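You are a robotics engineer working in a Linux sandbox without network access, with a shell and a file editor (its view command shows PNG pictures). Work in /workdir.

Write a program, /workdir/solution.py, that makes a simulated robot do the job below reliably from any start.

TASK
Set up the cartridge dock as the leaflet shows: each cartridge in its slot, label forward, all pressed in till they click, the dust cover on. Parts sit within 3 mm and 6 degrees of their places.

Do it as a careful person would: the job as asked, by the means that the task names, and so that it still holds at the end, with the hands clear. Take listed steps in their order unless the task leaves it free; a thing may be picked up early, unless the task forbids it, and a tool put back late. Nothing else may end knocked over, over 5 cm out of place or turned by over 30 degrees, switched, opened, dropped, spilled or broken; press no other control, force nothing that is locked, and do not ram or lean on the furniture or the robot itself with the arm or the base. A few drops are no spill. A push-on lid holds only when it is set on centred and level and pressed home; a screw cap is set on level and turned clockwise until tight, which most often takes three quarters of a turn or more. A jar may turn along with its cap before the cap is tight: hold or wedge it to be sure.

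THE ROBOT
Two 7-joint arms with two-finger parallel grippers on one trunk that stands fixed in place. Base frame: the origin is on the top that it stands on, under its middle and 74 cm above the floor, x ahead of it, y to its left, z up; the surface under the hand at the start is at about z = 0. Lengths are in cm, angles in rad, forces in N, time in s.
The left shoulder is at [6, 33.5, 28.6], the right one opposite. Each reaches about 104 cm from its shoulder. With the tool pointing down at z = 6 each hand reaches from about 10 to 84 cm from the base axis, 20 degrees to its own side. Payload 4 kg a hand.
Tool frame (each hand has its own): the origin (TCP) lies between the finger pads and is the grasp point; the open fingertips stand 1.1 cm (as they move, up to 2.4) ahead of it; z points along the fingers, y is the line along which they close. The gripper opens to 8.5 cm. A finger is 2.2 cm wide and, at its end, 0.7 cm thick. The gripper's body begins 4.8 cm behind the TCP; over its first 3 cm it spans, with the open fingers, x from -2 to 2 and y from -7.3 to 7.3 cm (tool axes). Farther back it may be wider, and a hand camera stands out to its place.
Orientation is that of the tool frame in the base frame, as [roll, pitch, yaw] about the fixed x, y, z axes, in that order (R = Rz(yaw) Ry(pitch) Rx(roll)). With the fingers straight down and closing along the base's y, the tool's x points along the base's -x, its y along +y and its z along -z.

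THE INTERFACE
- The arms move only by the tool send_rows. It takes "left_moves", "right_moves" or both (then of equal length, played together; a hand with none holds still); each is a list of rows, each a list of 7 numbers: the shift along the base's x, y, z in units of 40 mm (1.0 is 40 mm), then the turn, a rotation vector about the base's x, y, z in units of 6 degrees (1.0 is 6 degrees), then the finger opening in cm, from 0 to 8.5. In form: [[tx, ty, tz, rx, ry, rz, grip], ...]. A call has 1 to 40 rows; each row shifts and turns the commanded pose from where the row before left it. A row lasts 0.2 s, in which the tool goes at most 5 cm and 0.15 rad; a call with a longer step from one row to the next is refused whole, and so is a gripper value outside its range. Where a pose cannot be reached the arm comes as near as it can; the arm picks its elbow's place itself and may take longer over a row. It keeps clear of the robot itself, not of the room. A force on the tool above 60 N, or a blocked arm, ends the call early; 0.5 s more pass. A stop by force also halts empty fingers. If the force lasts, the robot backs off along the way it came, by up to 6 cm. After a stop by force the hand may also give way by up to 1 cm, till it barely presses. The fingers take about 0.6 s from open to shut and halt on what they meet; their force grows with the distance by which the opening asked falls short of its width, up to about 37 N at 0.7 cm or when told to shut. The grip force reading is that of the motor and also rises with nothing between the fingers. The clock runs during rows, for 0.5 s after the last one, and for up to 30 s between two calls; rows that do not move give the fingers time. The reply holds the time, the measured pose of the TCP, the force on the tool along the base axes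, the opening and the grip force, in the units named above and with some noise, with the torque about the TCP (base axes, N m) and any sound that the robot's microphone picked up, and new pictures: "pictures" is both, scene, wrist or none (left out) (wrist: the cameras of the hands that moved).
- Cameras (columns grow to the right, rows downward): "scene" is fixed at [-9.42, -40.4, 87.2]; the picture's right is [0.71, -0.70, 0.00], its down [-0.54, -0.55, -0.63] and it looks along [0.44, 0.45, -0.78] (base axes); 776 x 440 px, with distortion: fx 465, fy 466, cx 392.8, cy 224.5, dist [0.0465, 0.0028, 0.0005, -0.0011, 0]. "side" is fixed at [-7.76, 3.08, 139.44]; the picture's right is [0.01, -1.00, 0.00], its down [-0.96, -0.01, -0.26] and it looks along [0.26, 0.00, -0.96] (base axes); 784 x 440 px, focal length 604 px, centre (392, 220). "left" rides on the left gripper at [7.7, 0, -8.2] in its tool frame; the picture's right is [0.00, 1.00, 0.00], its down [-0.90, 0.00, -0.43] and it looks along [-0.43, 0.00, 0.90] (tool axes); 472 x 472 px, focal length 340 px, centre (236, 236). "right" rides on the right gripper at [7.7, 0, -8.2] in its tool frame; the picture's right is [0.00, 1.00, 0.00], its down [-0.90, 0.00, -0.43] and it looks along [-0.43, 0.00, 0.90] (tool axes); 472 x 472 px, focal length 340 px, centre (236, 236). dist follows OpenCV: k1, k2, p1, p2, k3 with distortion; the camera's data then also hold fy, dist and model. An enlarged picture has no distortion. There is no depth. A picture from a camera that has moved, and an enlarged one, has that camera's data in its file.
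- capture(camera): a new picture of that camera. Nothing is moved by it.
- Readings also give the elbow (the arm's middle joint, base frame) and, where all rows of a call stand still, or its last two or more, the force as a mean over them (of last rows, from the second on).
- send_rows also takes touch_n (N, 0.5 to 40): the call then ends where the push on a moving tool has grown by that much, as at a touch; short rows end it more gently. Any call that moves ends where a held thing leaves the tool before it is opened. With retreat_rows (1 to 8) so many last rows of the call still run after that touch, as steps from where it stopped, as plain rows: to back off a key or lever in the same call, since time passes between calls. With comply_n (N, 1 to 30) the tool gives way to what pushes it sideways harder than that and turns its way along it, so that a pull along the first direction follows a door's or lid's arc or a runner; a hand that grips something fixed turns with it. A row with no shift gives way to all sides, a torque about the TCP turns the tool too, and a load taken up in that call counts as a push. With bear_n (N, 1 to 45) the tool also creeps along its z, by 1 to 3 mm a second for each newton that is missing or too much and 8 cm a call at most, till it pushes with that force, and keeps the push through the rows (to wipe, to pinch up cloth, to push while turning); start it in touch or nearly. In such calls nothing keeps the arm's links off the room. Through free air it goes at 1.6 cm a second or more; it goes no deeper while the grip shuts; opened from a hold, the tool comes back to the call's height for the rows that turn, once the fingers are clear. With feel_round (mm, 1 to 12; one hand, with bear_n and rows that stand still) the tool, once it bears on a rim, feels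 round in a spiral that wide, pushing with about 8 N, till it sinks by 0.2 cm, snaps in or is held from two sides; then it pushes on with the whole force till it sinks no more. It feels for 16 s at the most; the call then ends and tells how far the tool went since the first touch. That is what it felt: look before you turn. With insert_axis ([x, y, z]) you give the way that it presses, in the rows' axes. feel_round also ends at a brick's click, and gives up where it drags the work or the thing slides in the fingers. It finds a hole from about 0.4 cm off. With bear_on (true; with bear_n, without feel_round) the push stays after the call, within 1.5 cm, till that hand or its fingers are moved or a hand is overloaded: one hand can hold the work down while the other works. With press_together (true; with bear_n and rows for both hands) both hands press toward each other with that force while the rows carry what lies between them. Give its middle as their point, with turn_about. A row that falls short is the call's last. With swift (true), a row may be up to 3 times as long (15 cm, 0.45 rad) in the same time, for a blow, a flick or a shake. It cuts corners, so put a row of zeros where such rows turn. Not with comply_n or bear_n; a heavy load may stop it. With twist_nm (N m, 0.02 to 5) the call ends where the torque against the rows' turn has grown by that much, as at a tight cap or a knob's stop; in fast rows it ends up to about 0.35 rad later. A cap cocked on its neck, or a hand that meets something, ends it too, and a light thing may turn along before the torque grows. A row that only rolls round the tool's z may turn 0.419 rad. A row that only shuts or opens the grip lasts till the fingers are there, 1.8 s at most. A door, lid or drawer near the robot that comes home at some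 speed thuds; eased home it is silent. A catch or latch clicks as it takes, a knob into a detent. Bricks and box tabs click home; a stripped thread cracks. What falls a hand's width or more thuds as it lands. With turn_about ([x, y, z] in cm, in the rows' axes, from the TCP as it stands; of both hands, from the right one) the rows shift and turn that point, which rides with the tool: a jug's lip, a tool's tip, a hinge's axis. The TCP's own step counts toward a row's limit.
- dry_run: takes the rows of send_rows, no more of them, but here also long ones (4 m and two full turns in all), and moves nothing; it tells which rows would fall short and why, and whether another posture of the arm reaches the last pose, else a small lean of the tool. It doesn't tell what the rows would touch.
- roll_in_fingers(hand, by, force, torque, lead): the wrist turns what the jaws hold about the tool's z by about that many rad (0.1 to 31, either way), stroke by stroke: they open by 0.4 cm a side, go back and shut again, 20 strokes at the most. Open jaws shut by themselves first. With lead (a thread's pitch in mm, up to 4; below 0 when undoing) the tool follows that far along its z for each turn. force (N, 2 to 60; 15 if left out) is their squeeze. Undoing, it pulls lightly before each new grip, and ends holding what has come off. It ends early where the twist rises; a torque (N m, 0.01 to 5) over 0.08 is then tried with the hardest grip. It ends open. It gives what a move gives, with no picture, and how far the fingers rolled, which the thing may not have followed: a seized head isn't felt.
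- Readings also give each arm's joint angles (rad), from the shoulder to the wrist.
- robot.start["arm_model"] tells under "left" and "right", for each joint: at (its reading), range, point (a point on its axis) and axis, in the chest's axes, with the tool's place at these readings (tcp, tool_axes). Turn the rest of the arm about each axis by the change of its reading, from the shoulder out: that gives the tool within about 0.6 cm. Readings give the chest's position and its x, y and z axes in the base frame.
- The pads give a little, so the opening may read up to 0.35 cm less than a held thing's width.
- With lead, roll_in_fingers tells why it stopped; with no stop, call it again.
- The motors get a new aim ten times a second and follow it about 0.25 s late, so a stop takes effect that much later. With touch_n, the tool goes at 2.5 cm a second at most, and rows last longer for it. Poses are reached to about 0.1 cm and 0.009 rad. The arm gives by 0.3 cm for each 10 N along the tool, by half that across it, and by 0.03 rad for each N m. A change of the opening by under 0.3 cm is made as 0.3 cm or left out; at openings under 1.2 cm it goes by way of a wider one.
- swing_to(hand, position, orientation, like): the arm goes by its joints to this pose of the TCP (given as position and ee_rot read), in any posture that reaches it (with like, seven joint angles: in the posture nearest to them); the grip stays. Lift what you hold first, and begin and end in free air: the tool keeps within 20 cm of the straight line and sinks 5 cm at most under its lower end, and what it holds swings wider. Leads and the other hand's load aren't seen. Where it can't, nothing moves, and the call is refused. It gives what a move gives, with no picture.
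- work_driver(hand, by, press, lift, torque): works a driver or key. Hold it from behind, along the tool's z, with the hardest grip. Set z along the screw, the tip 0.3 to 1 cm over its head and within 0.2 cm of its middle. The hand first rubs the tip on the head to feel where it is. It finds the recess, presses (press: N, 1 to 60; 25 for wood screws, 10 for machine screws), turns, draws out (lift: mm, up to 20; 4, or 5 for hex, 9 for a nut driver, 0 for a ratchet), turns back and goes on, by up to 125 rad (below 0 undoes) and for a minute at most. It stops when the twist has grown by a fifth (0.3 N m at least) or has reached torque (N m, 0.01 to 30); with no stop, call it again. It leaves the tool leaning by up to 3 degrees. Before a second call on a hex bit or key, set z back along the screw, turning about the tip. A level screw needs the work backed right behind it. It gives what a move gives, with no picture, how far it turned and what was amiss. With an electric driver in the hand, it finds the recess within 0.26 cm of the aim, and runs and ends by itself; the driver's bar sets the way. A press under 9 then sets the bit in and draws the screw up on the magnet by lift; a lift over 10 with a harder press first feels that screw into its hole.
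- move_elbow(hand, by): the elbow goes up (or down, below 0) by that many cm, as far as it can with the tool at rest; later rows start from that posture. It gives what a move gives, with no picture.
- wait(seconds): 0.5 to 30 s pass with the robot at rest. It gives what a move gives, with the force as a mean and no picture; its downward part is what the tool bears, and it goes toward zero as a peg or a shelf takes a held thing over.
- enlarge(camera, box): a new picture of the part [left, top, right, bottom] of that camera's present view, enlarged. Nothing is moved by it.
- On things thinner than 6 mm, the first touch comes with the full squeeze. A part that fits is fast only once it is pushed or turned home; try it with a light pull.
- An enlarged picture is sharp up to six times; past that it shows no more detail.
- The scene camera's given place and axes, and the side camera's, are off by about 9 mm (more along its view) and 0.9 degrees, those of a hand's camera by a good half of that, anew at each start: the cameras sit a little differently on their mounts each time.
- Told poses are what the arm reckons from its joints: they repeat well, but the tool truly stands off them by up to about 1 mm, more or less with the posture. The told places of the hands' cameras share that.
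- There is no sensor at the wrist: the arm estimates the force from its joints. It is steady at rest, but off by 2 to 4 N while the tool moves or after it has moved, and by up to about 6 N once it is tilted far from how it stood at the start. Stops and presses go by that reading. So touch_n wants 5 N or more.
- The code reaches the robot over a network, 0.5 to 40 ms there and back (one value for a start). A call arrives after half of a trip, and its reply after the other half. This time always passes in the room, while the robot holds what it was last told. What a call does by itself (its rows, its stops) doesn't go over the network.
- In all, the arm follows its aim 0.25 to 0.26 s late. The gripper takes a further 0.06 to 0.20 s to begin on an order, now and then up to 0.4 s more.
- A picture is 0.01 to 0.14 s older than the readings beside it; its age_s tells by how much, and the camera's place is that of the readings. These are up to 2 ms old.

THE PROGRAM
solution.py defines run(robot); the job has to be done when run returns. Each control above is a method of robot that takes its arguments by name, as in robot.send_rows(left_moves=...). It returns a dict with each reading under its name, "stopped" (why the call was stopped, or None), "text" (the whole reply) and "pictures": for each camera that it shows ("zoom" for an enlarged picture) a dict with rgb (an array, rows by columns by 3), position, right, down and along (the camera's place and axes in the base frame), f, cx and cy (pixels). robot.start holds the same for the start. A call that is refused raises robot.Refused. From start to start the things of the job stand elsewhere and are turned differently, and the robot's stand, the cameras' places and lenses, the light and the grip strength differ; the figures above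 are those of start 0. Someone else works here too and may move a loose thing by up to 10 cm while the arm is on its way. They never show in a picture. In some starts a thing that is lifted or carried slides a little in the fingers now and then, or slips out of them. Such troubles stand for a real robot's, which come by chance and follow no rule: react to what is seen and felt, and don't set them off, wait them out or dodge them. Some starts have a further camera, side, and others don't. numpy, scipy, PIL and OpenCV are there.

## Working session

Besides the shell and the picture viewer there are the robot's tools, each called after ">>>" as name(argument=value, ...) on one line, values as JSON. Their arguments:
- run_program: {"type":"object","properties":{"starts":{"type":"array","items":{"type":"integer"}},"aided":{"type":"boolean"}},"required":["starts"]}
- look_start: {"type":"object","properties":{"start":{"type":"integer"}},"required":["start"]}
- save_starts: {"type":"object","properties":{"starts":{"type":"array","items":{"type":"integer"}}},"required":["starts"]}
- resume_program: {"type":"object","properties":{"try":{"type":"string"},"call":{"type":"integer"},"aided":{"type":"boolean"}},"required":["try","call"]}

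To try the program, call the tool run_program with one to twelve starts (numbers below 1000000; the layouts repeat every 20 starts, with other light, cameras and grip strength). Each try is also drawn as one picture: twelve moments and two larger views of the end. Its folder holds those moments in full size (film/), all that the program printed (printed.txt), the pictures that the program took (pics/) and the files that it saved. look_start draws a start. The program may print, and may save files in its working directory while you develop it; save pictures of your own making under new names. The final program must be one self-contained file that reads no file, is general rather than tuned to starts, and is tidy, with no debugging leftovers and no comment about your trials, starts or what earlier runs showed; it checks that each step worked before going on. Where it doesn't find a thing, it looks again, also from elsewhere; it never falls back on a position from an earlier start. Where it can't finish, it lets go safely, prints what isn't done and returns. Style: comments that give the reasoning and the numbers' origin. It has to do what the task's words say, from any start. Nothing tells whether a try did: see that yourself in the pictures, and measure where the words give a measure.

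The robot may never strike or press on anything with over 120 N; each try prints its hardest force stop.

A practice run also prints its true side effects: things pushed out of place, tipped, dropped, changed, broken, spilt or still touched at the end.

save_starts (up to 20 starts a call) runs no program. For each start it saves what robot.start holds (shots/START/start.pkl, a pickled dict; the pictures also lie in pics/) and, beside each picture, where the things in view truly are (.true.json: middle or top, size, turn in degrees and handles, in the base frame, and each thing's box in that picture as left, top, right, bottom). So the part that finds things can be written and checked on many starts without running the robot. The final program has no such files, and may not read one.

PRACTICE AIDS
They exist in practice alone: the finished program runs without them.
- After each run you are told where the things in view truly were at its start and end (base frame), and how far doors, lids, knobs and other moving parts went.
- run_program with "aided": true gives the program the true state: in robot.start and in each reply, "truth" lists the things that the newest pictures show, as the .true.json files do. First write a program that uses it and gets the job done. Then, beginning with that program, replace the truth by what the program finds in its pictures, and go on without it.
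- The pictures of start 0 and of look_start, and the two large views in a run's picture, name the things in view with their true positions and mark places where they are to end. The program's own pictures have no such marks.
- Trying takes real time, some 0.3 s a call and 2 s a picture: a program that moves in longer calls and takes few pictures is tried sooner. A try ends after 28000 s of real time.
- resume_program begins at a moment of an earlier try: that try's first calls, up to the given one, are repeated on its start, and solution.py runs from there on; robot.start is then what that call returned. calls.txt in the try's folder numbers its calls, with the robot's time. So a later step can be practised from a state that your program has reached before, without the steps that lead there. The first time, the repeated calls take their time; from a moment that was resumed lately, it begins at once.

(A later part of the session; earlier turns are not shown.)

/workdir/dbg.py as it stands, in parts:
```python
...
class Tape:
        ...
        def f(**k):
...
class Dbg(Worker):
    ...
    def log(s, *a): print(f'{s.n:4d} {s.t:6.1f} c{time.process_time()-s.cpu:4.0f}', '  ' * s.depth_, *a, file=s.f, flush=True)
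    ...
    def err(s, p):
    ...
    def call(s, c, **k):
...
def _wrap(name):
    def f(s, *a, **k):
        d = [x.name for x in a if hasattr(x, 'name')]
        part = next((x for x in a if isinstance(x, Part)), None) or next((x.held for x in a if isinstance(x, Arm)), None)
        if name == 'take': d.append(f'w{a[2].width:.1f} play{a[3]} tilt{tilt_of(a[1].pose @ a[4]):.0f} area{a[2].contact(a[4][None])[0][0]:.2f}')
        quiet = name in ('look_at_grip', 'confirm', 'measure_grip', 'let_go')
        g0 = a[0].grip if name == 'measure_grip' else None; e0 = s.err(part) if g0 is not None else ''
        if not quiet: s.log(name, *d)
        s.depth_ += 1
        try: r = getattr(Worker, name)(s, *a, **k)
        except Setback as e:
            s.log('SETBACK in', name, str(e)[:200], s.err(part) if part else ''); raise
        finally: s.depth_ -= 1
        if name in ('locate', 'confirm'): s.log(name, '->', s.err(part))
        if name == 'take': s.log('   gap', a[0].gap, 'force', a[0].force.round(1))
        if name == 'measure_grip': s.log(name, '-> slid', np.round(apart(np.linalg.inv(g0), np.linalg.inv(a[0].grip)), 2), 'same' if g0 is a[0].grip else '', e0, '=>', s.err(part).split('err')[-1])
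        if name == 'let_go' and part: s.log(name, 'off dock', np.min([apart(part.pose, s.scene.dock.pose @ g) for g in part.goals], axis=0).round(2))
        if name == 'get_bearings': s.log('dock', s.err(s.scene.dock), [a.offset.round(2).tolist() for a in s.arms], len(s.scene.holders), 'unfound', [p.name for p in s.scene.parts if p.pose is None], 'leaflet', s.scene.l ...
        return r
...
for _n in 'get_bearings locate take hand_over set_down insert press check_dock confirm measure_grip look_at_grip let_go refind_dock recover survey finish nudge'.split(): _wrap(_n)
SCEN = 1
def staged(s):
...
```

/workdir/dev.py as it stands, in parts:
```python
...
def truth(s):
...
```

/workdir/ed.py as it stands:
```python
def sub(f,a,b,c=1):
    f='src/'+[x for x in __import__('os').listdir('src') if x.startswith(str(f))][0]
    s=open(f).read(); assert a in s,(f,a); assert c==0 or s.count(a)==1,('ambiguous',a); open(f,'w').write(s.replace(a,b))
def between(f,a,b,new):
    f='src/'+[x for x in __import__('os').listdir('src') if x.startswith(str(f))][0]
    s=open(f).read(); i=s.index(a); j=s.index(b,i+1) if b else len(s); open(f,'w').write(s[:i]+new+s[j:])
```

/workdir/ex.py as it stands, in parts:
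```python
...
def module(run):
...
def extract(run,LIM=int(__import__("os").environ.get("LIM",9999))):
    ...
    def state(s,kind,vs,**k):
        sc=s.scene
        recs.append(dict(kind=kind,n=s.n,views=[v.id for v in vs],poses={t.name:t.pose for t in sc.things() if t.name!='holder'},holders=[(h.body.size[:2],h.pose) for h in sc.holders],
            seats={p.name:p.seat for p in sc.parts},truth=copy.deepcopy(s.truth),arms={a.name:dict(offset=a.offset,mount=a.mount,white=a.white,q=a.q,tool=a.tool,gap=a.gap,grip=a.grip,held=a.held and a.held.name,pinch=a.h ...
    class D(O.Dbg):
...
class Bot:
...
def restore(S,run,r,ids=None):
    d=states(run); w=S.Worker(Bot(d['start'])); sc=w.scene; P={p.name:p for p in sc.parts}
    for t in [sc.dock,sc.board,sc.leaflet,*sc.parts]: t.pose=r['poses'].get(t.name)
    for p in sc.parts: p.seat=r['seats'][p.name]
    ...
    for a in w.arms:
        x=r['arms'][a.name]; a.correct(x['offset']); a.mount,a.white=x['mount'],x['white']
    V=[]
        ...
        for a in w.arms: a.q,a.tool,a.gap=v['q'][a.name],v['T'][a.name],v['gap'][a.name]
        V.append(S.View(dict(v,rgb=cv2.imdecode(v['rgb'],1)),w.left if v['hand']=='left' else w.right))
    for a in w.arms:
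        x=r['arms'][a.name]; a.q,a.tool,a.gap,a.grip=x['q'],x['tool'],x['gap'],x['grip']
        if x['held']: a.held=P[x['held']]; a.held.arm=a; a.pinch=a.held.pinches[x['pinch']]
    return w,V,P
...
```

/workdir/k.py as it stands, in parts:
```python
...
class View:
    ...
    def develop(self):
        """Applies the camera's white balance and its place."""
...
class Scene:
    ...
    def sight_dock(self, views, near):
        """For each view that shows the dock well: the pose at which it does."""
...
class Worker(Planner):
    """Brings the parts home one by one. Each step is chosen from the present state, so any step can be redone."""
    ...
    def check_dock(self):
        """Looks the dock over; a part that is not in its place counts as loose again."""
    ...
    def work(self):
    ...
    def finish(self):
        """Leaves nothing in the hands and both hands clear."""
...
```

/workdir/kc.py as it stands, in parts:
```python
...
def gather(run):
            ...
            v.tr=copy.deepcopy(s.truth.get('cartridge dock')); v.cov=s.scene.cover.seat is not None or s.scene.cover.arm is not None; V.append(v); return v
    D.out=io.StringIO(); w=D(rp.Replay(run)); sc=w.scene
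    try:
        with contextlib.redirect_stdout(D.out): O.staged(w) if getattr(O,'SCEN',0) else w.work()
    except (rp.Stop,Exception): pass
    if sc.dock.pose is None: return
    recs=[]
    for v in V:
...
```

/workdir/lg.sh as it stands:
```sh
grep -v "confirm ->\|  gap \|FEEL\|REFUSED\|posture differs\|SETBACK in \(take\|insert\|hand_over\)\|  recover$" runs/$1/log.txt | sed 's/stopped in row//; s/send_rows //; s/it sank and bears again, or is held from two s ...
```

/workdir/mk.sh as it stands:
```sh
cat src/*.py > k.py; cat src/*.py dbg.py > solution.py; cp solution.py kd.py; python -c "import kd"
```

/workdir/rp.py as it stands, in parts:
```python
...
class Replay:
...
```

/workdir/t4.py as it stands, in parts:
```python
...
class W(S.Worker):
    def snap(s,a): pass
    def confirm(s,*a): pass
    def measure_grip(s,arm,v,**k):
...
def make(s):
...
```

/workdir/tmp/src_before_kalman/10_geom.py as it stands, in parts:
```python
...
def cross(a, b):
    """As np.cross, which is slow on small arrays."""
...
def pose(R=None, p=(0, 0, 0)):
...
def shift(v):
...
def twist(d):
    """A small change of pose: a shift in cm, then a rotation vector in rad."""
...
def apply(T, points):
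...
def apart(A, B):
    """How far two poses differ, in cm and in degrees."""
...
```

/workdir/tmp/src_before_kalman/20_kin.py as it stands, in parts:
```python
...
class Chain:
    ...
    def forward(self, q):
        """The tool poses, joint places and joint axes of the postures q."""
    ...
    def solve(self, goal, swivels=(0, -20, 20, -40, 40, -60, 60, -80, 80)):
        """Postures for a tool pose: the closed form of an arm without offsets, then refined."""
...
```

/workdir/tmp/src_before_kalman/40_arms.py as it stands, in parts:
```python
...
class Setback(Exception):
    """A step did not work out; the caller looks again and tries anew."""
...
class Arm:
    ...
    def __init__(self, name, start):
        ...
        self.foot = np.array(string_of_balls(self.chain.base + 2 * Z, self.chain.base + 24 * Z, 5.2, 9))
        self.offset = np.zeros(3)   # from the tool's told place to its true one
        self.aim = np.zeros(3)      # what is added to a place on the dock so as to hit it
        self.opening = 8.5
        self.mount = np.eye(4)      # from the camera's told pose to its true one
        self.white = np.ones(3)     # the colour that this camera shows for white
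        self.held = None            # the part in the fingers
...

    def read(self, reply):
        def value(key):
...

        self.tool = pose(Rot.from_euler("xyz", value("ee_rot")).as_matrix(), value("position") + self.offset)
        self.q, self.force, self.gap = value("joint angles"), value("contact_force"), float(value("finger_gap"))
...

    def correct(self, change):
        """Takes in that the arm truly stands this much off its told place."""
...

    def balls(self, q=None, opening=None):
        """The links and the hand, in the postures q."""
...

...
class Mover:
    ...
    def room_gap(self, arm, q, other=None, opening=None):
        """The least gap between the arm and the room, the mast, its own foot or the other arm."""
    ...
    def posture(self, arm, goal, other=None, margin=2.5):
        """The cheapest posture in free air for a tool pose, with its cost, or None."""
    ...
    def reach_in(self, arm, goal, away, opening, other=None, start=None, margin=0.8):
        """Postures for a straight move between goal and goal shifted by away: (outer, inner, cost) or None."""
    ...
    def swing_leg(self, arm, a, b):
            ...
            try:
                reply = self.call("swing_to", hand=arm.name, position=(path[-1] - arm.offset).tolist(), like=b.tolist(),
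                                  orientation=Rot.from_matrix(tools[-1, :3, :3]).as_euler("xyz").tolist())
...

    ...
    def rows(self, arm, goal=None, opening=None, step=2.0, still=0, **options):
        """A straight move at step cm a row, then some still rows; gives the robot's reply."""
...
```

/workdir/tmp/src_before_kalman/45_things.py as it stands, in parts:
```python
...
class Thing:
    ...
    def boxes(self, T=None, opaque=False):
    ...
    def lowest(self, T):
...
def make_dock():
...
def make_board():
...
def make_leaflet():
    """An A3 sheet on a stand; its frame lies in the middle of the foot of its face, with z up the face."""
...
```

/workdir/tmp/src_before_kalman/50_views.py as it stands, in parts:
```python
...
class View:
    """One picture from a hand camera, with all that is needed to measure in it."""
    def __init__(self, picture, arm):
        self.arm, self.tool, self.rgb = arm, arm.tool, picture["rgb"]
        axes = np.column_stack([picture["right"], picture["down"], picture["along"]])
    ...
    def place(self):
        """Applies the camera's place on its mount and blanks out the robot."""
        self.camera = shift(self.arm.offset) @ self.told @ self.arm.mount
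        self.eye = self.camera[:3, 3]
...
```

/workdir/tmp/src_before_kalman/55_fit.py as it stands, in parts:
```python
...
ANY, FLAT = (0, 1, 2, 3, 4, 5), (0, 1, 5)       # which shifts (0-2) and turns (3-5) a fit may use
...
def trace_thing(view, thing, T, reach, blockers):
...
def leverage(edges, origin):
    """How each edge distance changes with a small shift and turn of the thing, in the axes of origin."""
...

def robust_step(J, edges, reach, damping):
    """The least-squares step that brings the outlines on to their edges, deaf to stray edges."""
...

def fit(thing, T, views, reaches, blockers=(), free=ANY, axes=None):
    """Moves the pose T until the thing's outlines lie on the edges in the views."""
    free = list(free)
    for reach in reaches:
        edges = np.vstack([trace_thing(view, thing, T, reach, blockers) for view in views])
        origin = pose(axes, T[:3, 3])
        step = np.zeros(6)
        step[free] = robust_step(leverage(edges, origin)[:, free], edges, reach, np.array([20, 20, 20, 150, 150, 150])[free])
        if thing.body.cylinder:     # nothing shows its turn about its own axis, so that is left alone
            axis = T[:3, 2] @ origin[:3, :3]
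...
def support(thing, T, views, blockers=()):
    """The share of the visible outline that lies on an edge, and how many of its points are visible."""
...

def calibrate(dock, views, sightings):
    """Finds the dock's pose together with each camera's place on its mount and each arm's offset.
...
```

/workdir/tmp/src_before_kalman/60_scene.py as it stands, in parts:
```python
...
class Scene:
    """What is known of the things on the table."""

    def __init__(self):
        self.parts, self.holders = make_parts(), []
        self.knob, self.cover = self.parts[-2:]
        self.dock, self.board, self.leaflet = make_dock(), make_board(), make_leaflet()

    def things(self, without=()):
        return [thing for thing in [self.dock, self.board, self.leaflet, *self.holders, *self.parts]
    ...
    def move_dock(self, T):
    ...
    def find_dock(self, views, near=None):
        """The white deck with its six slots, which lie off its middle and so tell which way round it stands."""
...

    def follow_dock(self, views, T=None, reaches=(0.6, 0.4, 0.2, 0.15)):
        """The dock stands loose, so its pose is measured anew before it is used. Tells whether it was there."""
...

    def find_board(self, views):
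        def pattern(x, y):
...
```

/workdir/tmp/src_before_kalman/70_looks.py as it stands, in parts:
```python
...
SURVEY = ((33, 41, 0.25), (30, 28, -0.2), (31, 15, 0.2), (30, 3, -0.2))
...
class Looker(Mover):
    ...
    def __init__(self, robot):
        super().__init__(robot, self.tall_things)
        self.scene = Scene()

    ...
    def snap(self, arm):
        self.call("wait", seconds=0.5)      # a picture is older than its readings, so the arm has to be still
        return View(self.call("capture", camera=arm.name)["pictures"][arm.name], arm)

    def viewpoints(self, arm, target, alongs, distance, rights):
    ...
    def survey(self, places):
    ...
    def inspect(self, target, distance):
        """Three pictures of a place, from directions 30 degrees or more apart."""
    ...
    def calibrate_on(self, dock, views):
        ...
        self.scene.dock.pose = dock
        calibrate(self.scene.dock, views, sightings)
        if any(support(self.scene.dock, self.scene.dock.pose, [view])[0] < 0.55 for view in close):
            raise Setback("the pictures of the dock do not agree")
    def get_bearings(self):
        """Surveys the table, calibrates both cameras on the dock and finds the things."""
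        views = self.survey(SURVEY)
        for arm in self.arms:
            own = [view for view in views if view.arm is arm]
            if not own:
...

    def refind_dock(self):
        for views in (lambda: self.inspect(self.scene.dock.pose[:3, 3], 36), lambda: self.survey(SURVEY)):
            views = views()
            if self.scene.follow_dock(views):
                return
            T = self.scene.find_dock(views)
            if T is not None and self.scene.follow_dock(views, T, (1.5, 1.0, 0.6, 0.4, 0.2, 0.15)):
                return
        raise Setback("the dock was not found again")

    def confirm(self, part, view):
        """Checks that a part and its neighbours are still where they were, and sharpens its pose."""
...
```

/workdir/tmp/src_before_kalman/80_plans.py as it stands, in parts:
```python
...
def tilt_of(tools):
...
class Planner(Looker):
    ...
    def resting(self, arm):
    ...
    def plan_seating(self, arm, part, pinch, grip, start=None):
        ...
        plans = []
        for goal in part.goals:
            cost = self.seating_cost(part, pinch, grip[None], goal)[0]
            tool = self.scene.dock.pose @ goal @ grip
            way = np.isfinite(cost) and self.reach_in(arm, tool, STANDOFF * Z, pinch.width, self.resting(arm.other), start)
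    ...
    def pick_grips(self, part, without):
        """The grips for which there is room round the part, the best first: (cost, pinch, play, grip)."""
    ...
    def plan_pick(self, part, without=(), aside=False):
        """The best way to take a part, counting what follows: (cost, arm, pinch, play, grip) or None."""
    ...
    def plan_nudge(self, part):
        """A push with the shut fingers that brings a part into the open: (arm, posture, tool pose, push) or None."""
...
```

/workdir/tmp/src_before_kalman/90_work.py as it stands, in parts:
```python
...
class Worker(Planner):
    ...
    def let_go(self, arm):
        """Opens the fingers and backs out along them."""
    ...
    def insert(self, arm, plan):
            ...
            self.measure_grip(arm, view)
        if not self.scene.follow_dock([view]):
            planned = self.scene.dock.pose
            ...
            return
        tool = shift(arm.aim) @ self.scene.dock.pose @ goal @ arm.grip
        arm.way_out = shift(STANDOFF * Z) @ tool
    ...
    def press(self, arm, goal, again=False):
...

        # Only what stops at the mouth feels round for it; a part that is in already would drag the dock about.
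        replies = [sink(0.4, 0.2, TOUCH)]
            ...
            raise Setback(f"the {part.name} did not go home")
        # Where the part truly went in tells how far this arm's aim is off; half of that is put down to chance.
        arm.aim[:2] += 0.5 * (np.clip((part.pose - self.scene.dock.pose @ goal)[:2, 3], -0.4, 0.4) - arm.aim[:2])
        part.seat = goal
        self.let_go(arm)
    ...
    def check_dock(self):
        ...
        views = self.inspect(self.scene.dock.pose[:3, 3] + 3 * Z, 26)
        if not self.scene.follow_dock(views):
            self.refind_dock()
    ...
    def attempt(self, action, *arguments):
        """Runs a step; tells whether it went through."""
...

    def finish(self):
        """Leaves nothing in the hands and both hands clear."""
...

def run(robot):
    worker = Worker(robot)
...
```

```bash
cd /workdir; cat > tmp/e1.py <<'E'
from ed import *
sub(40,'''        self.offset = np.zeros(3)   # from the tool's told place to its true one
        self.aim = np.zeros(3)      # what is added to a place on the dock so as to hit it
        self.opening = 8.5
''','''        self.opening = 8.5
        self.zeros = np.zeros(7)    # how far each joint truly stands off its reading
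''')
between(40,'        self.tool = pose(Rot.from_euler("xyz", value("ee_rot"))','    def balls(','''        self.told = pose(Rot.from_euler("xyz", value("ee_rot")).as_matrix(), value("position"))
        self.q, self.force, self.gap = value("joint angles"), value("contact_force"), float(value("finger_gap"))
        self.place()

    def place(self):
        self.tool = self.error(self.q) @ self.told
        if self.held:
            self.held.pose = self.tool @ np.linalg.inv(self.grip)

    def error(self, q):
        """What carries the hand from its told pose to its true one, in this posture."""
        true, told = self.chain.forward(np.array([q + self.zeros, q]))[0]
        return true @ np.linalg.inv(told)

''')
sub(40,'(path[-1] - arm.offset).tolist()','path[-1].tolist()')
sub(50,'self.arm, self.tool, self.rgb = arm, arm.tool, picture["rgb"]','self.arm, self.q, self.rgb = arm, arm.q, picture["rgb"]\n        self.shows_dock = False')
sub(50,'shift(self.arm.offset) @ self.told','self.arm.error(self.q) @ self.told')
sub(50,'"""Applies the camera\'s place on its mount and blanks out the robot."""','"""Applies the calibration and blanks out the robot."""')
between(55,'def robust_step(','def fit(','''def robust_step(J, edges, reach, prior, pull=0):
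    """The least-squares step that brings the outlines on to their edges, deaf to stray edges, and its firmness."""
    distance, sigma, found = edges[:, 6:].T
    step = np.zeros(J.shape[1])
    for tolerance in (reach / 2, reach / 3, reach / 5, reach / 5):
        weight = found / sigma ** 2 / (1 + ((distance + J @ step) / np.maximum(1.5 * sigma, tolerance)) ** 2) ** 2
        firmness = J.T @ (J * weight[:, None]) + prior
        step = -np.linalg.solve(firmness, J.T @ (weight * distance) + pull)
    return step, firmness


''')
sub(55,'''    free = list(free)
''','''    free = list(free)
    damping = np.diag(np.array([20, 20, 20, 150, 150, 150])[free])
''')
sub(55,'edges, reach, np.array([20, 20, 20, 150, 150, 150])[free])\n        if','edges, reach, damping)[0]\n        if')
between(55,'def calibrate(',None,'''class Calibration:
    """A Kalman filter over the dock's pose, each camera's place on its mount and the zeros of each arm's joints.

    A joint that is off by 0.3 degrees moves the tool by a millimetre, but what its camera sees by three, and
    differently in each posture. So every picture of the dock is taken in.
    """

    def __init__(self, dock, arms):
        self.dock, self.arms = dock, arms
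        for arm in arms:
            arm.mount, arm.zeros = np.eye(4), np.zeros(7)
        # At first the dock is known to 2 cm, a mount to 3 mm and 0.005 rad, and a joint to 0.001 rad.
        self.firmness = np.diag(np.array([2, 2, 0.1] + ([0.3] * 3 + [0.005] * 3 + [0.001] * 7) * len(arms)) ** -2)

    def doubt_dock(self, distance):
        """Takes in that the dock may have been pushed about this far."""
        spread = np.linalg.inv(self.firmness)
        spread[:3, :3] += np.diag([1, 1, 0.01]) * distance ** 2
        self.firmness = np.linalg.inv(spread)

    def learn(self, sightings, reaches, blockers=()):
        """Takes in some views. They may disagree at first, so each comes with the pose at which it shows the dock."""
        dock, total = self.dock, np.zeros(len(self.firmness))
        for reach, tolerance in [(0.3, 8), *zip(reaches, reaches)]:
            edges, J, origin = [], [], shift(dock.pose[:3, 3])
            for view, T in sightings.items():
                found = trace_thing(view, dock, T, reach, blockers)
                found[:, :3] = apply(dock.pose @ np.linalg.inv(T), found[:, :3])
                found[:, 6] = ((found[:, :3] - view.eye) * found[:, 3:6]).sum(axis=1)
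                _, joints, axes = view.arm.chain.forward(view.q[None])
                by_joints = (cross(axes, found[:, None, :3] - joints) * found[:, None, 3:6]).sum(axis=2)
                own = -np.hstack([leverage(found, view.camera), by_joints])
                edges.append(found)
                J.append(np.hstack([leverage(found, origin)[:, FLAT], *(own * (arm is view.arm) for arm in self.arms)]))
            step, firmness = robust_step(np.vstack(J), np.vstack(edges), tolerance, self.firmness, self.firmness @ total)
            total += step
            dock.pose = origin @ twist([step[0], step[1], 0, 0, 0, step[2]]) @ np.linalg.inv(origin) @ dock.pose
            for arm, change in zip(self.arms, step[3:].reshape(len(self.arms), -1)):
                arm.mount, arm.zeros = arm.mount @ twist(change), arm.zeros + change[6:]
                arm.place()
            for view in sightings:
                view.place()
            sightings = dict.fromkeys(sightings, dock.pose)
        self.firmness = firmness
''')
between(60,'    def follow_dock(','    def find_board','''    def follow_dock(self, view, T, reaches):
        """Looks for the dock near the pose T, and learns from the sight of it. Tells whether it showed well."""
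        blockers = [(T @ np.linalg.solve(self.dock.pose, box[0]), box[1]) if part.seat is not None else box
                    for part in self.parts if part.pose is not None for box in part.boxes(opaque=True)]
        T = fit(self.dock, T, [view], reaches, blockers, FLAT)
        share, count = support(self.dock, T, [view], blockers)
        if share < 0.6 or count < 100:
            return False
        # The dock stands loose; more than this is beyond any error of the arm.
        if np.greater(apart(T, self.dock.pose), (0.5, 2)).any():
            self.dock.pose = T
            self.calibration.doubt_dock(1.0)
        self.calibration.learn({view: T}, (0.15,), blockers)
        self.move_dock(self.dock.pose)
        return True

''')
sub(60,'''    def __init__(self):
        self.parts, self.holders''','''    def __init__(self, arms):
        self.parts, self.holders''')
sub(60,'''make_dock(), make_board(), make_leaflet()
''','''make_dock(), make_board(), make_leaflet()
        self.calibration = Calibration(self.dock, arms)
''')
sub(70,'self.scene = Scene()','self.scene = Scene(self.arms)')
sub(70,'''        return View(self.call("capture", camera=arm.name)["pictures"][arm.name], arm)
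''','''        view = View(self.call("capture", camera=arm.name)["pictures"][arm.name], arm)
        if self.scene.board.pose is not None:
            view.shows_dock = self.scene.follow_dock(view, self.scene.dock.pose, (0.6, 0.4, 0.2, 0.15))
        return view
''')
sub(70,'''        calibrate(self.scene.dock, views, sightings)
''','''        self.scene.calibration.learn(sightings, (0.7, 0.5, 0.3, 0.2, 0.15))
        for view in views:
            view.place()
''')
sub(70,'''        views = self.survey(SURVEY)
        for arm in self.arms:
            own''','''        self.scene = Scene(self.arms)
        views = self.survey(SURVEY)
        for arm in self.arms:
            own''')
between(70,'    def refind_dock(','    def confirm(','''    def refind_dock(self):
        for views in (lambda: self.inspect(self.scene.dock.pose[:3, 3], 36), lambda: self.survey(SURVEY)):
            views = views()
            if any(view.shows_dock for view in views):
                return
            T = self.scene.find_dock(views)
            if T is not None and any([self.scene.follow_dock(view, T, (1.5, 1.0, 0.6, 0.4, 0.2, 0.15)) for view in views]):
                return
        raise Setback("the dock was not found again")

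''')
sub(90,'if not self.scene.follow_dock([view]):','if not view.shows_dock:')
sub(90,'shift(arm.aim) @ self.scene.dock.pose @ goal @ arm.grip','self.scene.dock.pose @ goal @ arm.grip')
between(90,"        # Where the part truly went in","        part.seat = goal","")
sub(90,'''        # Only what stops at the mouth''','''        self.scene.calibration.doubt_dock(0.1)
        # Only what stops at the mouth''')
sub(90,'if not self.scene.follow_dock(views):','if not any(view.shows_dock for view in views):')
E
PYTHONPATH=. python tmp/e1.py; sed -i 's/\[a.offset.round(2).tolist() for a in s.arms\]/[(1000*a.zeros).round(1).tolist() for a in s.arms]/; s/^SCEN = 1/SCEN = 0/' dbg.py
python - <<'E'
s=open('/workdir/dbg.py').read()
s=s.replace("        if name == 'take': s.log(","        if name == 'insert' or name == 'finish': s.log('dock', s.err(s.scene.dock), *([(1000*a.zeros).round(1).tolist() for a in s.arms] if name == 'finish' else []))\n        if name == 'take': s.log(")
open('/workdir/dbg.py','w').write(s)
s=open('/workdir/ex.py').read()
s=s.replace("dict(offset=a.offset,","dict(offset=getattr(a,'offset',np.zeros(3)),zeros=getattr(a,'zeros',np.zeros(7)),")
s=s.replace("a.correct(x['offset']); a.mount,a.white=x['mount'],x['white']","a.mount,a.white,a.zeros=x['mount'],x['white'],x.get('zeros',np.zeros(7)); a.off_=x['offset']")
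s=s.replace("V.append(S.View(dict(v,rgb=cv2.imdecode(v['rgb'],1)),w.left if v['hand']=='left' else w.right))","a=w.left if v['hand']=='left' else w.right; V.append(S.View(dict(v,position=v['position']+a.off_,rgb=cv2.imdecode(v['rgb'],1)),a))")
s=s.replace("x['q'],x['tool'],x['gap'],x['grip']\n","x['q'],x['tool'],x['gap'],x['grip']; a.told=np.linalg.inv(a.error(a.q))@a.tool\n")
open('/workdir/ex.py','w').write(s)
E
sh mk.sh; sed -n 1,40p ex.py | grep -n "follow\|review"; cat t4.py
```

```text
26:    fd=sc.follow_dock; rv=sc.review
27:    def follow(vs,*a): state(w,'dock',vs); return fd(vs,*a)
28:    def review(vs,target=None): state(w,'review',vs,target=target); return rv(vs,target)
29:    sc.follow_dock=follow; sc.review=review
from dev import *
import k as S,time,sys
from fake import Fake
class F(Fake):
    width=0
    def send_rows(s,**k):
        o=Fake.send_rows(s,**k)
        for h in s.ch:
            if h+'_moves' in k and k[h+'_moves'][-1][6]==0: o[h+'_finger_gap']=s.width
        o['text']='heard: snap'; return o
class W(S.Worker):
    def snap(s,a): pass
    def confirm(s,*a): pass
    def measure_grip(s,arm,v,**k):
        if 0:
            eye=S.apply(arm.other.tool@S.GAZE,[0,0,0]); d=eye-arm.held.pose[:3,3]; s.log+=f' v({np.linalg.norm(d):.0f},e{90-S.angle_between(d,S.Z):.0f},a{S.angle_between(d*[1,1,0],arm.tool[:3,1]):.0f})'
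        return True
    def locate(s,p): pass
    def check_dock(s): pass
    def take(s,arm,part,pinch,play,grip,other=None):
        s.robot.width=pinch.width; sh,mid=pinch.contact(grip[None])
        s.log+=f" {arm.name[0]}:w{pinch.width:.1f} t{S.tilt_of(part.pose@grip):.0f} a{sh[0]:.1f}{' narrow' if play<1 else ''}"
        super().take(arm,part,pinch,play,grip,other)
    def press(s,arm,goal,**k):
        s.line(arm,s.scene.dock.pose@goal@arm.grip); s.log+=f' ins t{S.tilt_of(arm.tool):.0f}'; super().press(arm,goal)
    def nudge(s,p,n):
        T=p.pose; s.robot.width=0; super().nudge(p,n); p.pose=S.shift(n[3]*(1-1/np.linalg.norm(n[3])))@T; s.log+=' NUDGE'
    def set_down(s,*a): s.log+=' SETDOWN'; super().set_down(*a)
    def fetch(s,p): s.log+='\n   '+p.name[:3]; super().fetch(p)
def make(s):
    r=F(s,S,False); w=W(r); d=pickle.load(open(f'tmp/scene{s}.pkl','rb')); sc=w.scene; w.log=''
    for t in [sc.dock,sc.board,sc.leaflet,*sc.parts]: t.pose=d['poses'].get(t.name)
    for size,T in d['holders']: h=S.make_holder(size); h.pose=T; sc.holders.append(h)
    sc.follow_dock=lambda *a:True; w.get_bearings=lambda:None; return w
if __name__=='__main__':
  for s in map(int,sys.argv[1:]):
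    w=make(s); t0=time.time(); w.work(); w.finish(); print(s,round(w.robot.t),'cpu',round(time.time()-t0),w.log.replace('\n   ',' |'),flush=True)
```

```bash
cd /workdir; export OMP_NUM_THREADS=1 OPENBLAS_NUM_THREADS=1; python - <<'E'
s=open('/workdir/ex.py').read()
s=s.replace("""    D.out=io.StringIO(); w=D(rp.Replay(run)); sc=w.scene
    fd=sc.follow_dock; rv=sc.review
    def follow(vs,*a): state(w,'dock',vs); return fd(vs,*a)
    def review(vs,target=None): state(w,'review',vs,target=target); return rv(vs,target)
    sc.follow_dock=follow; sc.review=review
""","""        def check_dock(s):
            ins=s.inspect
            def inspect(*a):
                vs=ins(*a); state(s,'dock',vs); return vs
            s.inspect=inspect
            try: return super().check_dock()
            finally: del s.inspect
    D.out=io.StringIO(); w=D(rp.Replay(run)); rv=O.Scene.review
    def review(sc,vs,target=None): state(w,'review',vs,target=target); return rv(sc,vs,target)
    O.Scene.review=review
""").replace("w.work(); w.finish()","O.staged(w) if getattr(O,'SCEN',0) else w.work(); w.finish()")
open('/workdir/ex.py','w').write(s)
s=open('/workdir/t4.py').read()
s=s.replace("def snap(s,a): pass","def snap(s,a): return type('V',(),dict(shows_dock=True))")
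open('/workdir/t4.py','w').write(s)
E
cat > kt.py <<'E'
# feeds the pictures of an old run to the present calibration
from ex import *
import k as S, contextlib, time, multiprocessing as mp
def one(run):
    O=module(run); out=[]; V0=[]; log=[]
    class D(O.Dbg):
        def call(s,c,**k):
            o=super().call(c,**k)
            if 'left_position' in o: [a.read(o) for a in N.arms]
            s.o=o; return o
        def press(s,*a,**k): N.scene.calibration.doubt_dock(0.1); return super().press(*a,**k)
        def snap(s,arm):
            v0=super().snap(arm); a=N.left if arm.name=='left' else N.right; a.white=arm.white; sc=N.scene
            v=S.View(s.o['pictures'][arm.name],a)
            if s.scene.board.pose is None: V0.append(v); return v0
            if sc.dock.pose is None:
                N.left.white,N.right.white=s.left.white,s.right.white
                for u in V0[-14:]: u.develop()
                sc.dock.pose=sc.find_dock(V0[-14:-6]); sg=sc.sight_dock(V0[-14:],sc.dock.pose); sc.calibration.learn(sg,(0.7,0.5,0.3,0.2,0.15))
                for u in V0: u.place()
                log.append(f'init sup {min(S.support(sc.dock,sc.dock.pose,[u])[0] for u in V0[-6:]):.2f} err {(sc.dock.pose[:2,3]-s.truth["cartridge dock"]["centre"][:2]).round(2)}'); v.place()
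            for p,o in zip(sc.parts,s.scene.parts): p.pose,p.seat=o.pose,o.seat
            t0=time.process_time(); T0=sc.dock.pose; ok=sc.follow_dock(v,sc.dock.pose,(0.6,0.4,0.2,0.15)); fn=sys._getframe(1).f_code.co_name
            bl=[b for p in sc.parts if p.pose is not None for b in p.boxes(opaque=True)]
            sup=S.support(sc.dock,sc.dock.pose,[v],bl)
            out.append((s.n,fn,ok,*sup,np.linalg.norm(sc.dock.pose[:2,3]-s.truth['cartridge dock']['centre'][:2]),S.apart(T0,sc.dock.pose)[0],time.process_time()-t0))
            return v0
    D.out=io.StringIO(); R=rp.Replay(run); N=S.Worker(Bot(R.start)); w=D(R)
    try:
        with contextlib.redirect_stdout(D.out): O.staged(w) if getattr(O,'SCEN',0) else w.work()
    except rp.Stop: pass
    ok=[o for o in out if o[2]]
    return (f"{run} {log} ok {len(ok)}/{len(out)} minsup {min(o[3] for o in ok):.2f} err max {max(o[5] for o in ok):.2f} last {ok[-1][5]:.2f} jump {max(o[6] for o in ok):.2f} t {np.mean([o[7] for o in out]):.2f} "
        f"failed {[(o[0],o[1][:3],round(float(o[3]),2),o[4]) for o in out if not o[2] and (o[1]=='insert' or o[4]>100)]} z {[(1000*a.zeros).round(0).astype(int).tolist() for a in N.arms]}")
if __name__=='__main__':
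    runs=sorted(f.split('/')[1] for g in sys.argv[1:] for f in glob.glob(f'runs/{g}/tape.pkl'))
    with mp.Pool(2,maxtasksperchild=1) as p:
        for r in p.imap(one,runs): print(r,flush=True)
E
ps aux | grep -c "kc.py"; timeout 570 python kt.py 022_start80 017_start44 '020_start7[0-5]'
```

```text
5
017_start44 ['init sup 0.86 err [0.04 0.03]'] ok 37/107 minsup 0.66 err max 0.12 last 0.03 jump 0.12 t 0.03 failed [] z [[-1, 2, 2, 1, 3, -1, 0], [3, 0, 0, 0, -1, 0, 0]]
020_start70 ['init sup 0.85 err [ 0.05 -0.01]'] ok 39/99 minsup 0.61 err max 0.11 last 0.08 jump 0.13 t 0.03 failed [(285, 'tak', 0.58, 138), (570, 'ins', 0.97, 72)] z [[-2, 1, 0, 0, 0, 0, 0], [0, -1, 0, 0, 0, 0, 0]]
020_start71 ['init sup 0.87 err [-0.11  0.01]'] ok 32/87 minsup 0.64 err max 0.21 last 0.13 jump 0.12 t 0.03 failed [] z [[1, 1, 0, -1, -1, 0, 0], [1, -1, -1, 0, 0, 1, -1]]
020_start72 ['init sup 0.85 err [-0.02  0.04]'] ok 35/90 minsup 0.69 err max 0.20 last 0.09 jump 0.18 t 0.03 failed [] z [[1, 0, -1, 0, 0, 0, 0], [-1, 1, 0, -1, 0, 0, 0]]
020_start73 ['init sup 0.86 err [-0.03  0.05]'] ok 32/77 minsup 0.65 err max 0.10 last 0.06 jump 0.11 t 0.03 failed [] z [[2, 2, 0, -1, -1, 0, 0], [1, 1, 0, 0, -1, 1, 0]]
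020_start74 ['init sup 0.86 err [ 0.05 -0.  ]'] ok 31/77 minsup 0.63 err max 0.11 last 0.07 jump 0.09 t 0.03 failed [(483, 'ins', 0.88, 80)] z [[0, 1, 0, 0, 0, 0, 0], [-2, 0, 0, 1, 0, 0, 0]]
020_start75 ['init sup 0.86 err [-0.06  0.04]'] ok 50/109 minsup 0.73 err max 0.08 last 0.01 jump 0.08 t 0.03 failed [] z [[1, 1, -1, 0, 1, -1, 0], [0, 0, 0, -1, 0, 0, 0]]
022_start80 ['init sup 0.86 err [ 0.05 -0.02]'] ok 42/57 minsup 0.73 err max 0.06 last 0.05 jump 0.05 t 0.04 failed [] z [[-3, 2, 0, 0, -5, -2, 0], [-1, 1, -1, 1, 1, -1, 0]]
```

```bash
cd /workdir; pkill -f kc.py; cat src/45_things.py | sed -n 60,179p; cat src/00_head.py
```

```text
    def boxes(self, T=None, opaque=False):
        T = self.pose if T is None else T
        return [(T @ solid.box[0], solid.size) for solid in self.solids
                if solid.tone != "hole" and not (opaque and solid.tone == "glass")]

    def lowest(self, T):
        return (self.vertices @ np.swapaxes(T[..., 2:3, :3], -1, -2))[..., 0].min(axis=-1) + T[..., 2, 3]


BOARD_TOP, HOLDER_TOP, DECK = 0.9, 2.0, 4.3
# The dock's frame lies in the middle of its deck, with x to the back and y to the left.
SLOTS = [(x, 2.4 + y, 0) for x in (2.3, -2.3) for y in (5.4, 0, -5.4)]
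LINK, SHAFT, RIM = (3.0, -9.4, 0), (-2.8, -9.4, 0), (0, 2.4, 0)


def make_dock():
    holes = [Solid(slot, (1.08, 3.48, 0), "hole") for slot in SLOTS] + [Solid(LINK, (0.53, 1.28, 0), "hole")]
    rim = [Solid(np.add(RIM, (5.05 * side, 0, 0.25)), (0.3, 17.9, 0.5), None) for side in (-1, 1)]
    rim += [Solid(np.add(RIM, (0, 8.8 * side, 0.25)), (10.4, 0.3, 0.5), None) for side in (-1, 1)]
    # As the light falls, the white ends at the deck's top face or takes in its sides; so both are outlined.
    deck = [Solid((0, 0, -depth / 2), (12, 24, depth), "white", (0.9, 0.9, 0.05)) for depth in (0.1, 1.5)]
    return Thing("dock", [*deck, *holes, *rim, Solid((0, 0, -2.45), (12, 24, 1.9), None),
                          Solid(np.add(SHAFT, 0.6 * Z), (0.6, 0.6, 1.2), None)], outlined=9)


def make_board():
    return Thing("board", [Solid((0, 0, -BOARD_TOP / 2), (32, 66, BOARD_TOP), "board")])


def make_leaflet():
    """An A3 sheet on a stand; its frame lies in the middle of the foot of its face, with z up the face."""
    return Thing("leaflet", [Solid((0, 0, 14.85), (0, 42, 29.7), "white"), Solid((3.2, 0, 14.85), (6, 42, 29.7), None)])


def make_holder(size):
    return Thing("holder", [Solid((0, 0, (BOARD_TOP - HOLDER_TOP) / 2), (*size, HOLDER_TOP - BOARD_TOP), "black")])


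class Pinch:
    """Two opposite faces of a part for the fingers to close on, with the grips (tool poses) that do so."""

    def __init__(self, T, section, width, cost=0):
        """T lies midway between the faces, with y across them; section is their size along its x and z."""
        self.width, self.area, self.cost = width, section[0] * section[1], cost
        counts = np.ceil(np.array(section) / 0.25).astype(int)
        cells = ((np.indices(counts).reshape(2, -1).T + 0.5) / counts - 0.5) * section
        self.spots = apply(T, np.insert(cells, 1, 0, axis=1))
        grips = []
        for angle in range(0, 360, 15):
            R = turn(Y, angle)
            across, deep = np.abs(R[:3:2, :3:2]) @ section / 2
            reach = int((across + 0.4) / 0.5)
            grips += [T @ R @ shift((i * 0.5, 0, depth - deep - tip_ahead(width)))
                      for i in range(-reach, reach + 1) for depth in (0.45, 0.7, 1.0, 1.3, 1.7, 2.1, 2.5)]
        grips = np.vstack([grips, grips @ turn(Z, 180)])
        self.grips = grips[self.contact(grips)[0] > 0.25]

    def contact(self, grips):
        """For each grip: the area under a pad (2.2 by 3.7 cm) as a share of a good one, and that area's middle.

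        An area to one side of the pad counts for less, since the part may turn out of the fingers there.
        """
        local = (self.spots - grips[:, None, :3, 3]) @ grips[:, :3, :3]
        under = (np.abs(local[..., 0]) < 1.1) & (np.abs(local[..., 2] - tip_ahead(self.width) + 1.9) < 1.8)
        share = np.minimum(under.mean(axis=1) * self.area / min(self.area, 4), 1)
        weights = under / np.maximum(under.sum(axis=1, keepdims=True), 1)
        return share * (1 - 0.4 * np.abs((weights * local[..., 0]).sum(axis=1))), weights @ self.spots


class Part(Thing):
    """A thing that goes on to the dock. Its frame lies in the middle of its body and is turned as in the dock."""

    def __init__(self, name, solids, marks, outlined, pinches, place, travel, turns=(0,), clicks=True, shows_to="other"):
        super().__init__(name, solids, marks, outlined)
        self.pinches, self.clicks = pinches, clicks
        # Which hand's camera can measure it between the fingers. Those hide the knob from the side and the
        # stick altogether, while the hand's own camera sees the flat things too much edge-on.
        self.shows_to = shows_to
        self.goals = [shift(place) @ turn(Z, angle) for angle in turns]     # in the dock's frame
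        self.travel = travel    # how far it sinks from the first touch till it is home
        self.middle = (self.vertices.min(axis=0) + self.vertices.max(axis=0)) / 2
        self.balls = np.array([[*(T[:3, 3] + size * share), 0.5] for T, size in self.boxes(np.eye(4))
                               for share in itertools.product(*(np.linspace(-0.5, 0.5, int(n / 2.5) + 2) for n in size))])
        self.hint = None        # where to look first while its pose is not known
        self.doubted = None     # the last pose at which a picture failed to show it
        self.arm = None         # the arm that holds it
        self.seat = None        # its pose in the dock's frame, once it is home
        self.misses = 0         # presses that did not bring it home
        self.setbacks = 0
        self.taken_at = 0       # the count of setbacks when it was last picked up


def plug_pinches(body, plug):
    """Across the faces, across the edges, or from the top to the plug's end; 1.5 mm of each edge is rounded."""
    x, y, z = body
    return [Pinch(turn(Z, 90), (y - 0.3, z - 0.3), x), Pinch(np.eye(4), (x - 0.3, z - 0.3), y),
            Pinch(shift(-plug[2] / 2 * Z) @ turn(X, 90), plug[:2], z + plug[2], cost=3)]


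def make_parts():
    """The parts in the leaflet's order: the back row, the front row, the link stick, the knob, the cover."""
    parts = []
    body, plug = (1.6, 4.2, 4.2), (1.0, 3.4, 1.4)
    pinches = plug_pinches(body, plug)
    for colour, slot in zip(("purple", "yellow", "green", "red", "blue", "orange"), SLOTS):
        label, strip = Solid((-0.8, 0, 0), (0, 3.4, 3.2), "pale"), Solid((-0.35, 0, 2.1), (0.4, 3.4, 0), "pale")
        parts.append(Part(colour + " cartridge", [Solid((0, 0, 0), body, colour, 0.15), Solid(-2.8 * Z, plug, "black")],
                          [label, strip], 2, pinches, slot + 2.1 * Z, 1.4))
    body, plug = (0.9, 1.8, 3.2), (0.45, 1.2, 1.4)
    parts.append(Part("link stick", [Solid((0, 0, 0), body, "pink", 0.15), Solid(-2.3 * Z, plug, "metal")], [], 1,
                      plug_pinches(body, plug), LINK + 1.6 * Z, 1.4, shows_to=None))
    # The knob has a round hole and no pointer, so it may go on at any turn.
    pinches = [Pinch(turn(Z, yaw), (0.8, 1.8), 2.7) for yaw in range(0, 180, 20)] + [Pinch(turn(X, 90), (2, 2), 1.8)]
    parts.append(Part("knob", [Solid((0, 0, 0), (2.7, 2.7, 1.8), "black", cylinder=True)], [Solid(-0.9 * Z, (0.4, 0.4, 0), "pit")],
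                      1, pinches, SHAFT + 1.0 * Z, 1.1, range(0, 360, 20), shows_to="own"))
    # The cover's body is its handle; its clear box stands inside the dock's rim.
    solids = [Solid((0, 0, 0), (1.4, 3.6, 2), "black", 0.3), Solid(-3.4 * Z, (9.6, 17, 4.8), "glass")]
    pinches = [Pinch(turn(Z, 90), (3.1, 1.7), 1.4), Pinch(np.eye(4), (0.9, 1.7), 3.6, cost=5)]
    parts.append(Part("dust cover", solids, [], 2, pinches, RIM + 5.8 * Z, 0.5, (0, 180), clicks=False))
    return parts
"""Sets up the cartridge dock as its leaflet shows.

The leaflet's order is: the back row (purple, yellow, green), the front row (red, blue, orange), the link
stick, the selector knob and the dust cover.

The hand cameras survey the table and are calibrated on the dock. Each part is then measured from close by,
by fitting its model to the edges in three pictures, and taken by a grip for which there is room. A part that
lies down goes to the other hand, or is stood up on the board, so that it can be pressed in from above with its
label forward. Over the dock, the grip and the dock are measured once more, and the part is let go only when it
has clicked home. Whatever does not work out raises a Setback, after which the program looks again and goes on
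from the state that it finds.
"""
import collections
import contextlib
import functools
import itertools

import cv2
import numpy as np
from scipy import ndimage
from scipy.spatial.distance import cdist
from scipy.spatial.transform import Rotation as Rot
```

```bash
cd /workdir; cat > tmp/e2.py <<'E'
from ed import *
sub(60,'share < 0.6 or count < 100','share < 0.6 or count < 50')
sub(90,'''        for goal in part.goals:
            # What already stands in its place is pressed again, not pulled: it may be latched after all.
''','''        for goal in part.goals if part.clicks else ():
            # What already stands in its place is pressed again, not pulled: it may be latched after all.
''')
between(90,'    def finish(self):','def run(','''    def lower(self, arm):
        """The last resort: the held part goes straight down till it touches something."""
        self.rows(arm, shift(-arm.held.lowest(arm.held.pose) * Z) @ arm.tool, step=0.5, touch_n=6)
        self.let_go(arm)

    def finish(self):
        """Leaves nothing in the hands and both hands clear."""
        for arm in self.arms:
            for action in (self.set_down, self.set_down, self.lower):
                if arm.held:
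                    self.attempt(action, arm)
            self.attempt(self.rest, arm)


''')
E
PYTHONPATH=. python tmp/e2.py; sh mk.sh; for f in runs/01[5-9]*/log.txt runs/02*/log.txt; do grep -B3 "let_go off dock" $f | grep " 1.4 proud\| 1.39 proud\| 1.41 proud" | tail -1 | sed 's/.*proud//' ; done | sort -n | tr '\n' ' '; export OMP_NUM_THREADS=1 OPENBLAS_NUM_THREADS=1; python t4.py 0 3 | cut -c1-400
```

```text
 -0.22  -0.17  -0.12  -0.12  -0.10  -0.10  -0.08  -0.07  -0.06  -0.06  -0.05  -0.05  -0.05  -0.05  -0.05  -0.04  -0.04  -0.04  -0.03  -0.02  -0.02  -0.02  -0.01  -0.01  -0.01  0.00  0.00  0.00  0.00  0.01  0.01  0.02  0.02  0.05  0.05  0.05  0.06  0.08  0.08  0.09  0.09  0.12  0.14  0.16  0.21  0.59 0 502 cpu 27  |pur r:w4.2 t11 a0.4 l:w1.6 t53 a1.0 ins t0 |yel l:w4.2 t2 a0.3 narrow r:w1.6 t45 a1.0 ins t0 |gre r:w4.2 t4 a0.5 l:w1.6 t45 a1.0 ins t0 |red l:w4.2 t3 a0.5 r:w1.6 t45 a1.0 ins t0 |blu r:w4.2 t2 a0.8 l:w1.6 t52 a1.0 ins t0 |ora l:w4.2 t2 a0.3 r:w1.6 t45 a1.0 ins t0 |lin r:w0.9 t1 a0.9 ins t0 |kno l:w2.7 t1 a0.9 ins t0 |dus l:w1.4 t1 a0.7 ins t0
Setback: there was no room for the fingers round the purple cartridge.
3 519 cpu 17  |pur NUDGE |pur r:w5.6 t2 a0.7 l:w4.2 t45 a0.8 ins t0 |yel l:w4.2 t1 a0.5 r:w1.6 t52 a1.0 ins t0 |gre l:w4.2 t13 a0.4 r:w1.6 t58 a1.0 ins t0 |red l:w4.2 t17 a0.6 r:w1.6 t64 a1.0 ins t0 |blu r:w4.2 t4 a0.3 l:w1.6 t52 a1.0 ins t0 |ora r:w4.2 t0 a0.6 l:w1.6 t52 a1.0 ins t0 |lin l:w0.9 t1 a0.9 ins t0 |kno l:w2.7 t2 a0.6 ins t0 |dus l:w1.4 t5 a0.7 ins t0
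```

```bash
cd /workdir; export OMP_NUM_THREADS=1 OPENBLAS_NUM_THREADS=1; for r in 015_start23 017_start43 019_start63; do sh lg.sh $r 150 | sed -n 4,9p; done; (python t4.py 1 2 4 5 6 7 8 9 10 | cut -c1-330 > tmp/a.txt & python t4.py 11 12 13 14 15 16 17 18 19 | cut -c1-330 > tmp/b.txt; wait); cat tmp/a.txt tmp/b.txt | grep -i "nudge\|setdown\|setback"; cat tmp/a.txt tmp/b.txt | cut -d' ' -f1-4 | tr '\n' ';'
```

```text
  49   75.1 c  15  locate purple
  60  104.1 c  18  locate -> true [14.0, 19.3, 1.2] t90 err [0.02, 0.07, 0.06] t-0.6 y-0.6
  62  115.2 c  19  take right purple w4.2 play1.2 tilt20 area0.33
  77  142.2 c  23  set_down right
  81  153.9 c  23    !! touch [2.0, 1.0, 4.0] 4.22 proud -4.58
  83  156.7 c  23    let_go off dock [ 32.06 104.64]
  50   75.9 c  14  locate purple
  61  102.6 c  16  locate -> true [14.0, 19.3, 1.2] t90 err [0.02, 0.04, 0.11] t-0.4 y-0.7
  63  113.2 c  18  take right purple w4.2 play1.2 tilt20 area0.33
  77  136.0 c  20  set_down right
  85  150.0 c  20    !! touch [-1.0, 1.0, -0.0] 4.2 proud -4.63
  87  152.8 c  20    let_go off dock [ 32.18 104.56]
  48   73.2 c  14  locate purple
  58   98.9 c  16  locate -> true [14.0, 19.3, 1.2] t90 err [0.04, -0.02, 0.09] t1.0 y-1.0
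  62  110.8 c  17  take right purple w4.2 play1.2 tilt21 area0.33
  76  133.7 c  19  set_down right
  82  142.1 c  20    CHAOS drop purple [ 37.5 -15.2   9.8]
  83  143.8 c  20    !! None heard: thud [0.0, 1.0, -2.0] 6.2 proud 3.37
16 542 cpu 33  |pur r:w4.2 t12 a0.4 SETDOWN |pur r:w5.6 t12 a0.7 l:w4.2 t52 a0.8 ins t0 |yel l:w4.2 t1 a0.8 r:w1.6 t52 a1.0 ins t0 |gre r:w4.2 t2 a0.8 l:w1.6 t52 a1.0 ins t0 |red r:w4.2 t1 a0.4 l:w1.6 t52 a1.0 ins t0 |blu l:w4.2 t0 a0.5 r:w1.6 t52 a1.0 ins t0 |ora l:w4.2 t11 a0.6 r:w1.6 t52 a1.0 ins t0 |lin r:w0.9 t1 a0.9 ins t0
1 495 cpu 21;2 524 cpu 34;4 460 cpu 20;5 501 cpu 25;6 470 cpu 20;7 492 cpu 42;8 438 cpu 37;9 532 cpu 33;10 555 cpu 55;11 514 cpu 17;12 496 cpu 20;13 488 cpu 30;14 431 cpu 46;15 513 cpu 19;16 542 cpu 33;17 504 cpu 37;18 485 cpu 17;19 536 cpu 31;
```

```bash
cd /workdir; export OMP_NUM_THREADS=1 OPENBLAS_NUM_THREADS=1; cat > d24.py <<'E'
from t4 import *
w=make(3); p=w.scene.parts[0]; print(p.pose.round(2)); G=w.pick_grips(p,()); print(len(G)); seen=set()
for c,pinch,play,g in G:
    k=(pinch.width,g[:3,:3].round(2).tobytes())
    if k in seen: continue
    seen.add(k); tool=p.pose@g; out=[]
    for arm in w.arms:
        r=w.reach_in(arm,tool,-8*tool[:3,2],pinch.width+play,w.resting(arm.other),margin=-9)
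        out.append(None if not r else (round(float(r[2]),1),w.room_gap(arm,np.array(r[:2]),w.resting(arm.other),pinch.width+play).round(2).tolist()))
    print(round(c,1),pinch.width,play,round(float(S.tilt_of(tool))),tool[:3,0].round(1),tool[:3,2].round(1),out)
print(w.plan_pick(p))
n=w.plan_nudge(p); print(n[0].name,n[2].round(1),n[3])
E
python d24.py; ls runs/019_start63/states.pkl
```

```text
[[-0.19 -0.68 -0.71 13.51]
 [ 0.16  0.7  -0.7  18.89]
 [ 0.97 -0.24 -0.02  0.98]
 [ 0.    0.    0.    1.  ]]
40
3.5 4.2 1.2 14 [-0.7 -0.7 -0. ] [ 0.2 -0.2 -1. ] [None, (23.8, [-2.79, -2.0])]
3.5 4.2 1.2 14 [0.7 0.7 0. ] [ 0.2 -0.2 -1. ] [None, (26.0, [-2.79, -2.0])]
6.8 5.6 1.2 14 [ 0.7 -0.7  0.2] [ 0.2 -0.2 -1. ] [None, (25.0, [-2.53, -1.72])]
6.8 5.6 1.2 14 [-0.7  0.7 -0.2] [ 0.2 -0.2 -1. ] [None, (26.5, [-3.2, -1.72])]
7.3 5.6 1.2 29 [ 0.6 -0.6  0.5] [ 0.4 -0.3 -0.9] [None, (48.4, [-6.48, -7.19])]
7.3 5.6 1.2 29 [-0.6  0.6 -0.5] [ 0.4 -0.3 -0.9] [None, (46.8, [-6.5, -7.21])]
None
right [[-0.9 -0.5  0.  18. ]
 [-0.5  0.9  0.  21.7]
 [ 0.   0.  -1.   3.4]
 [ 0.   0.   0.   1. ]] [-6.062 -3.5    0.   ]ls: cannot access 'runs/019_start63/states.pkl': No such file or directory
```

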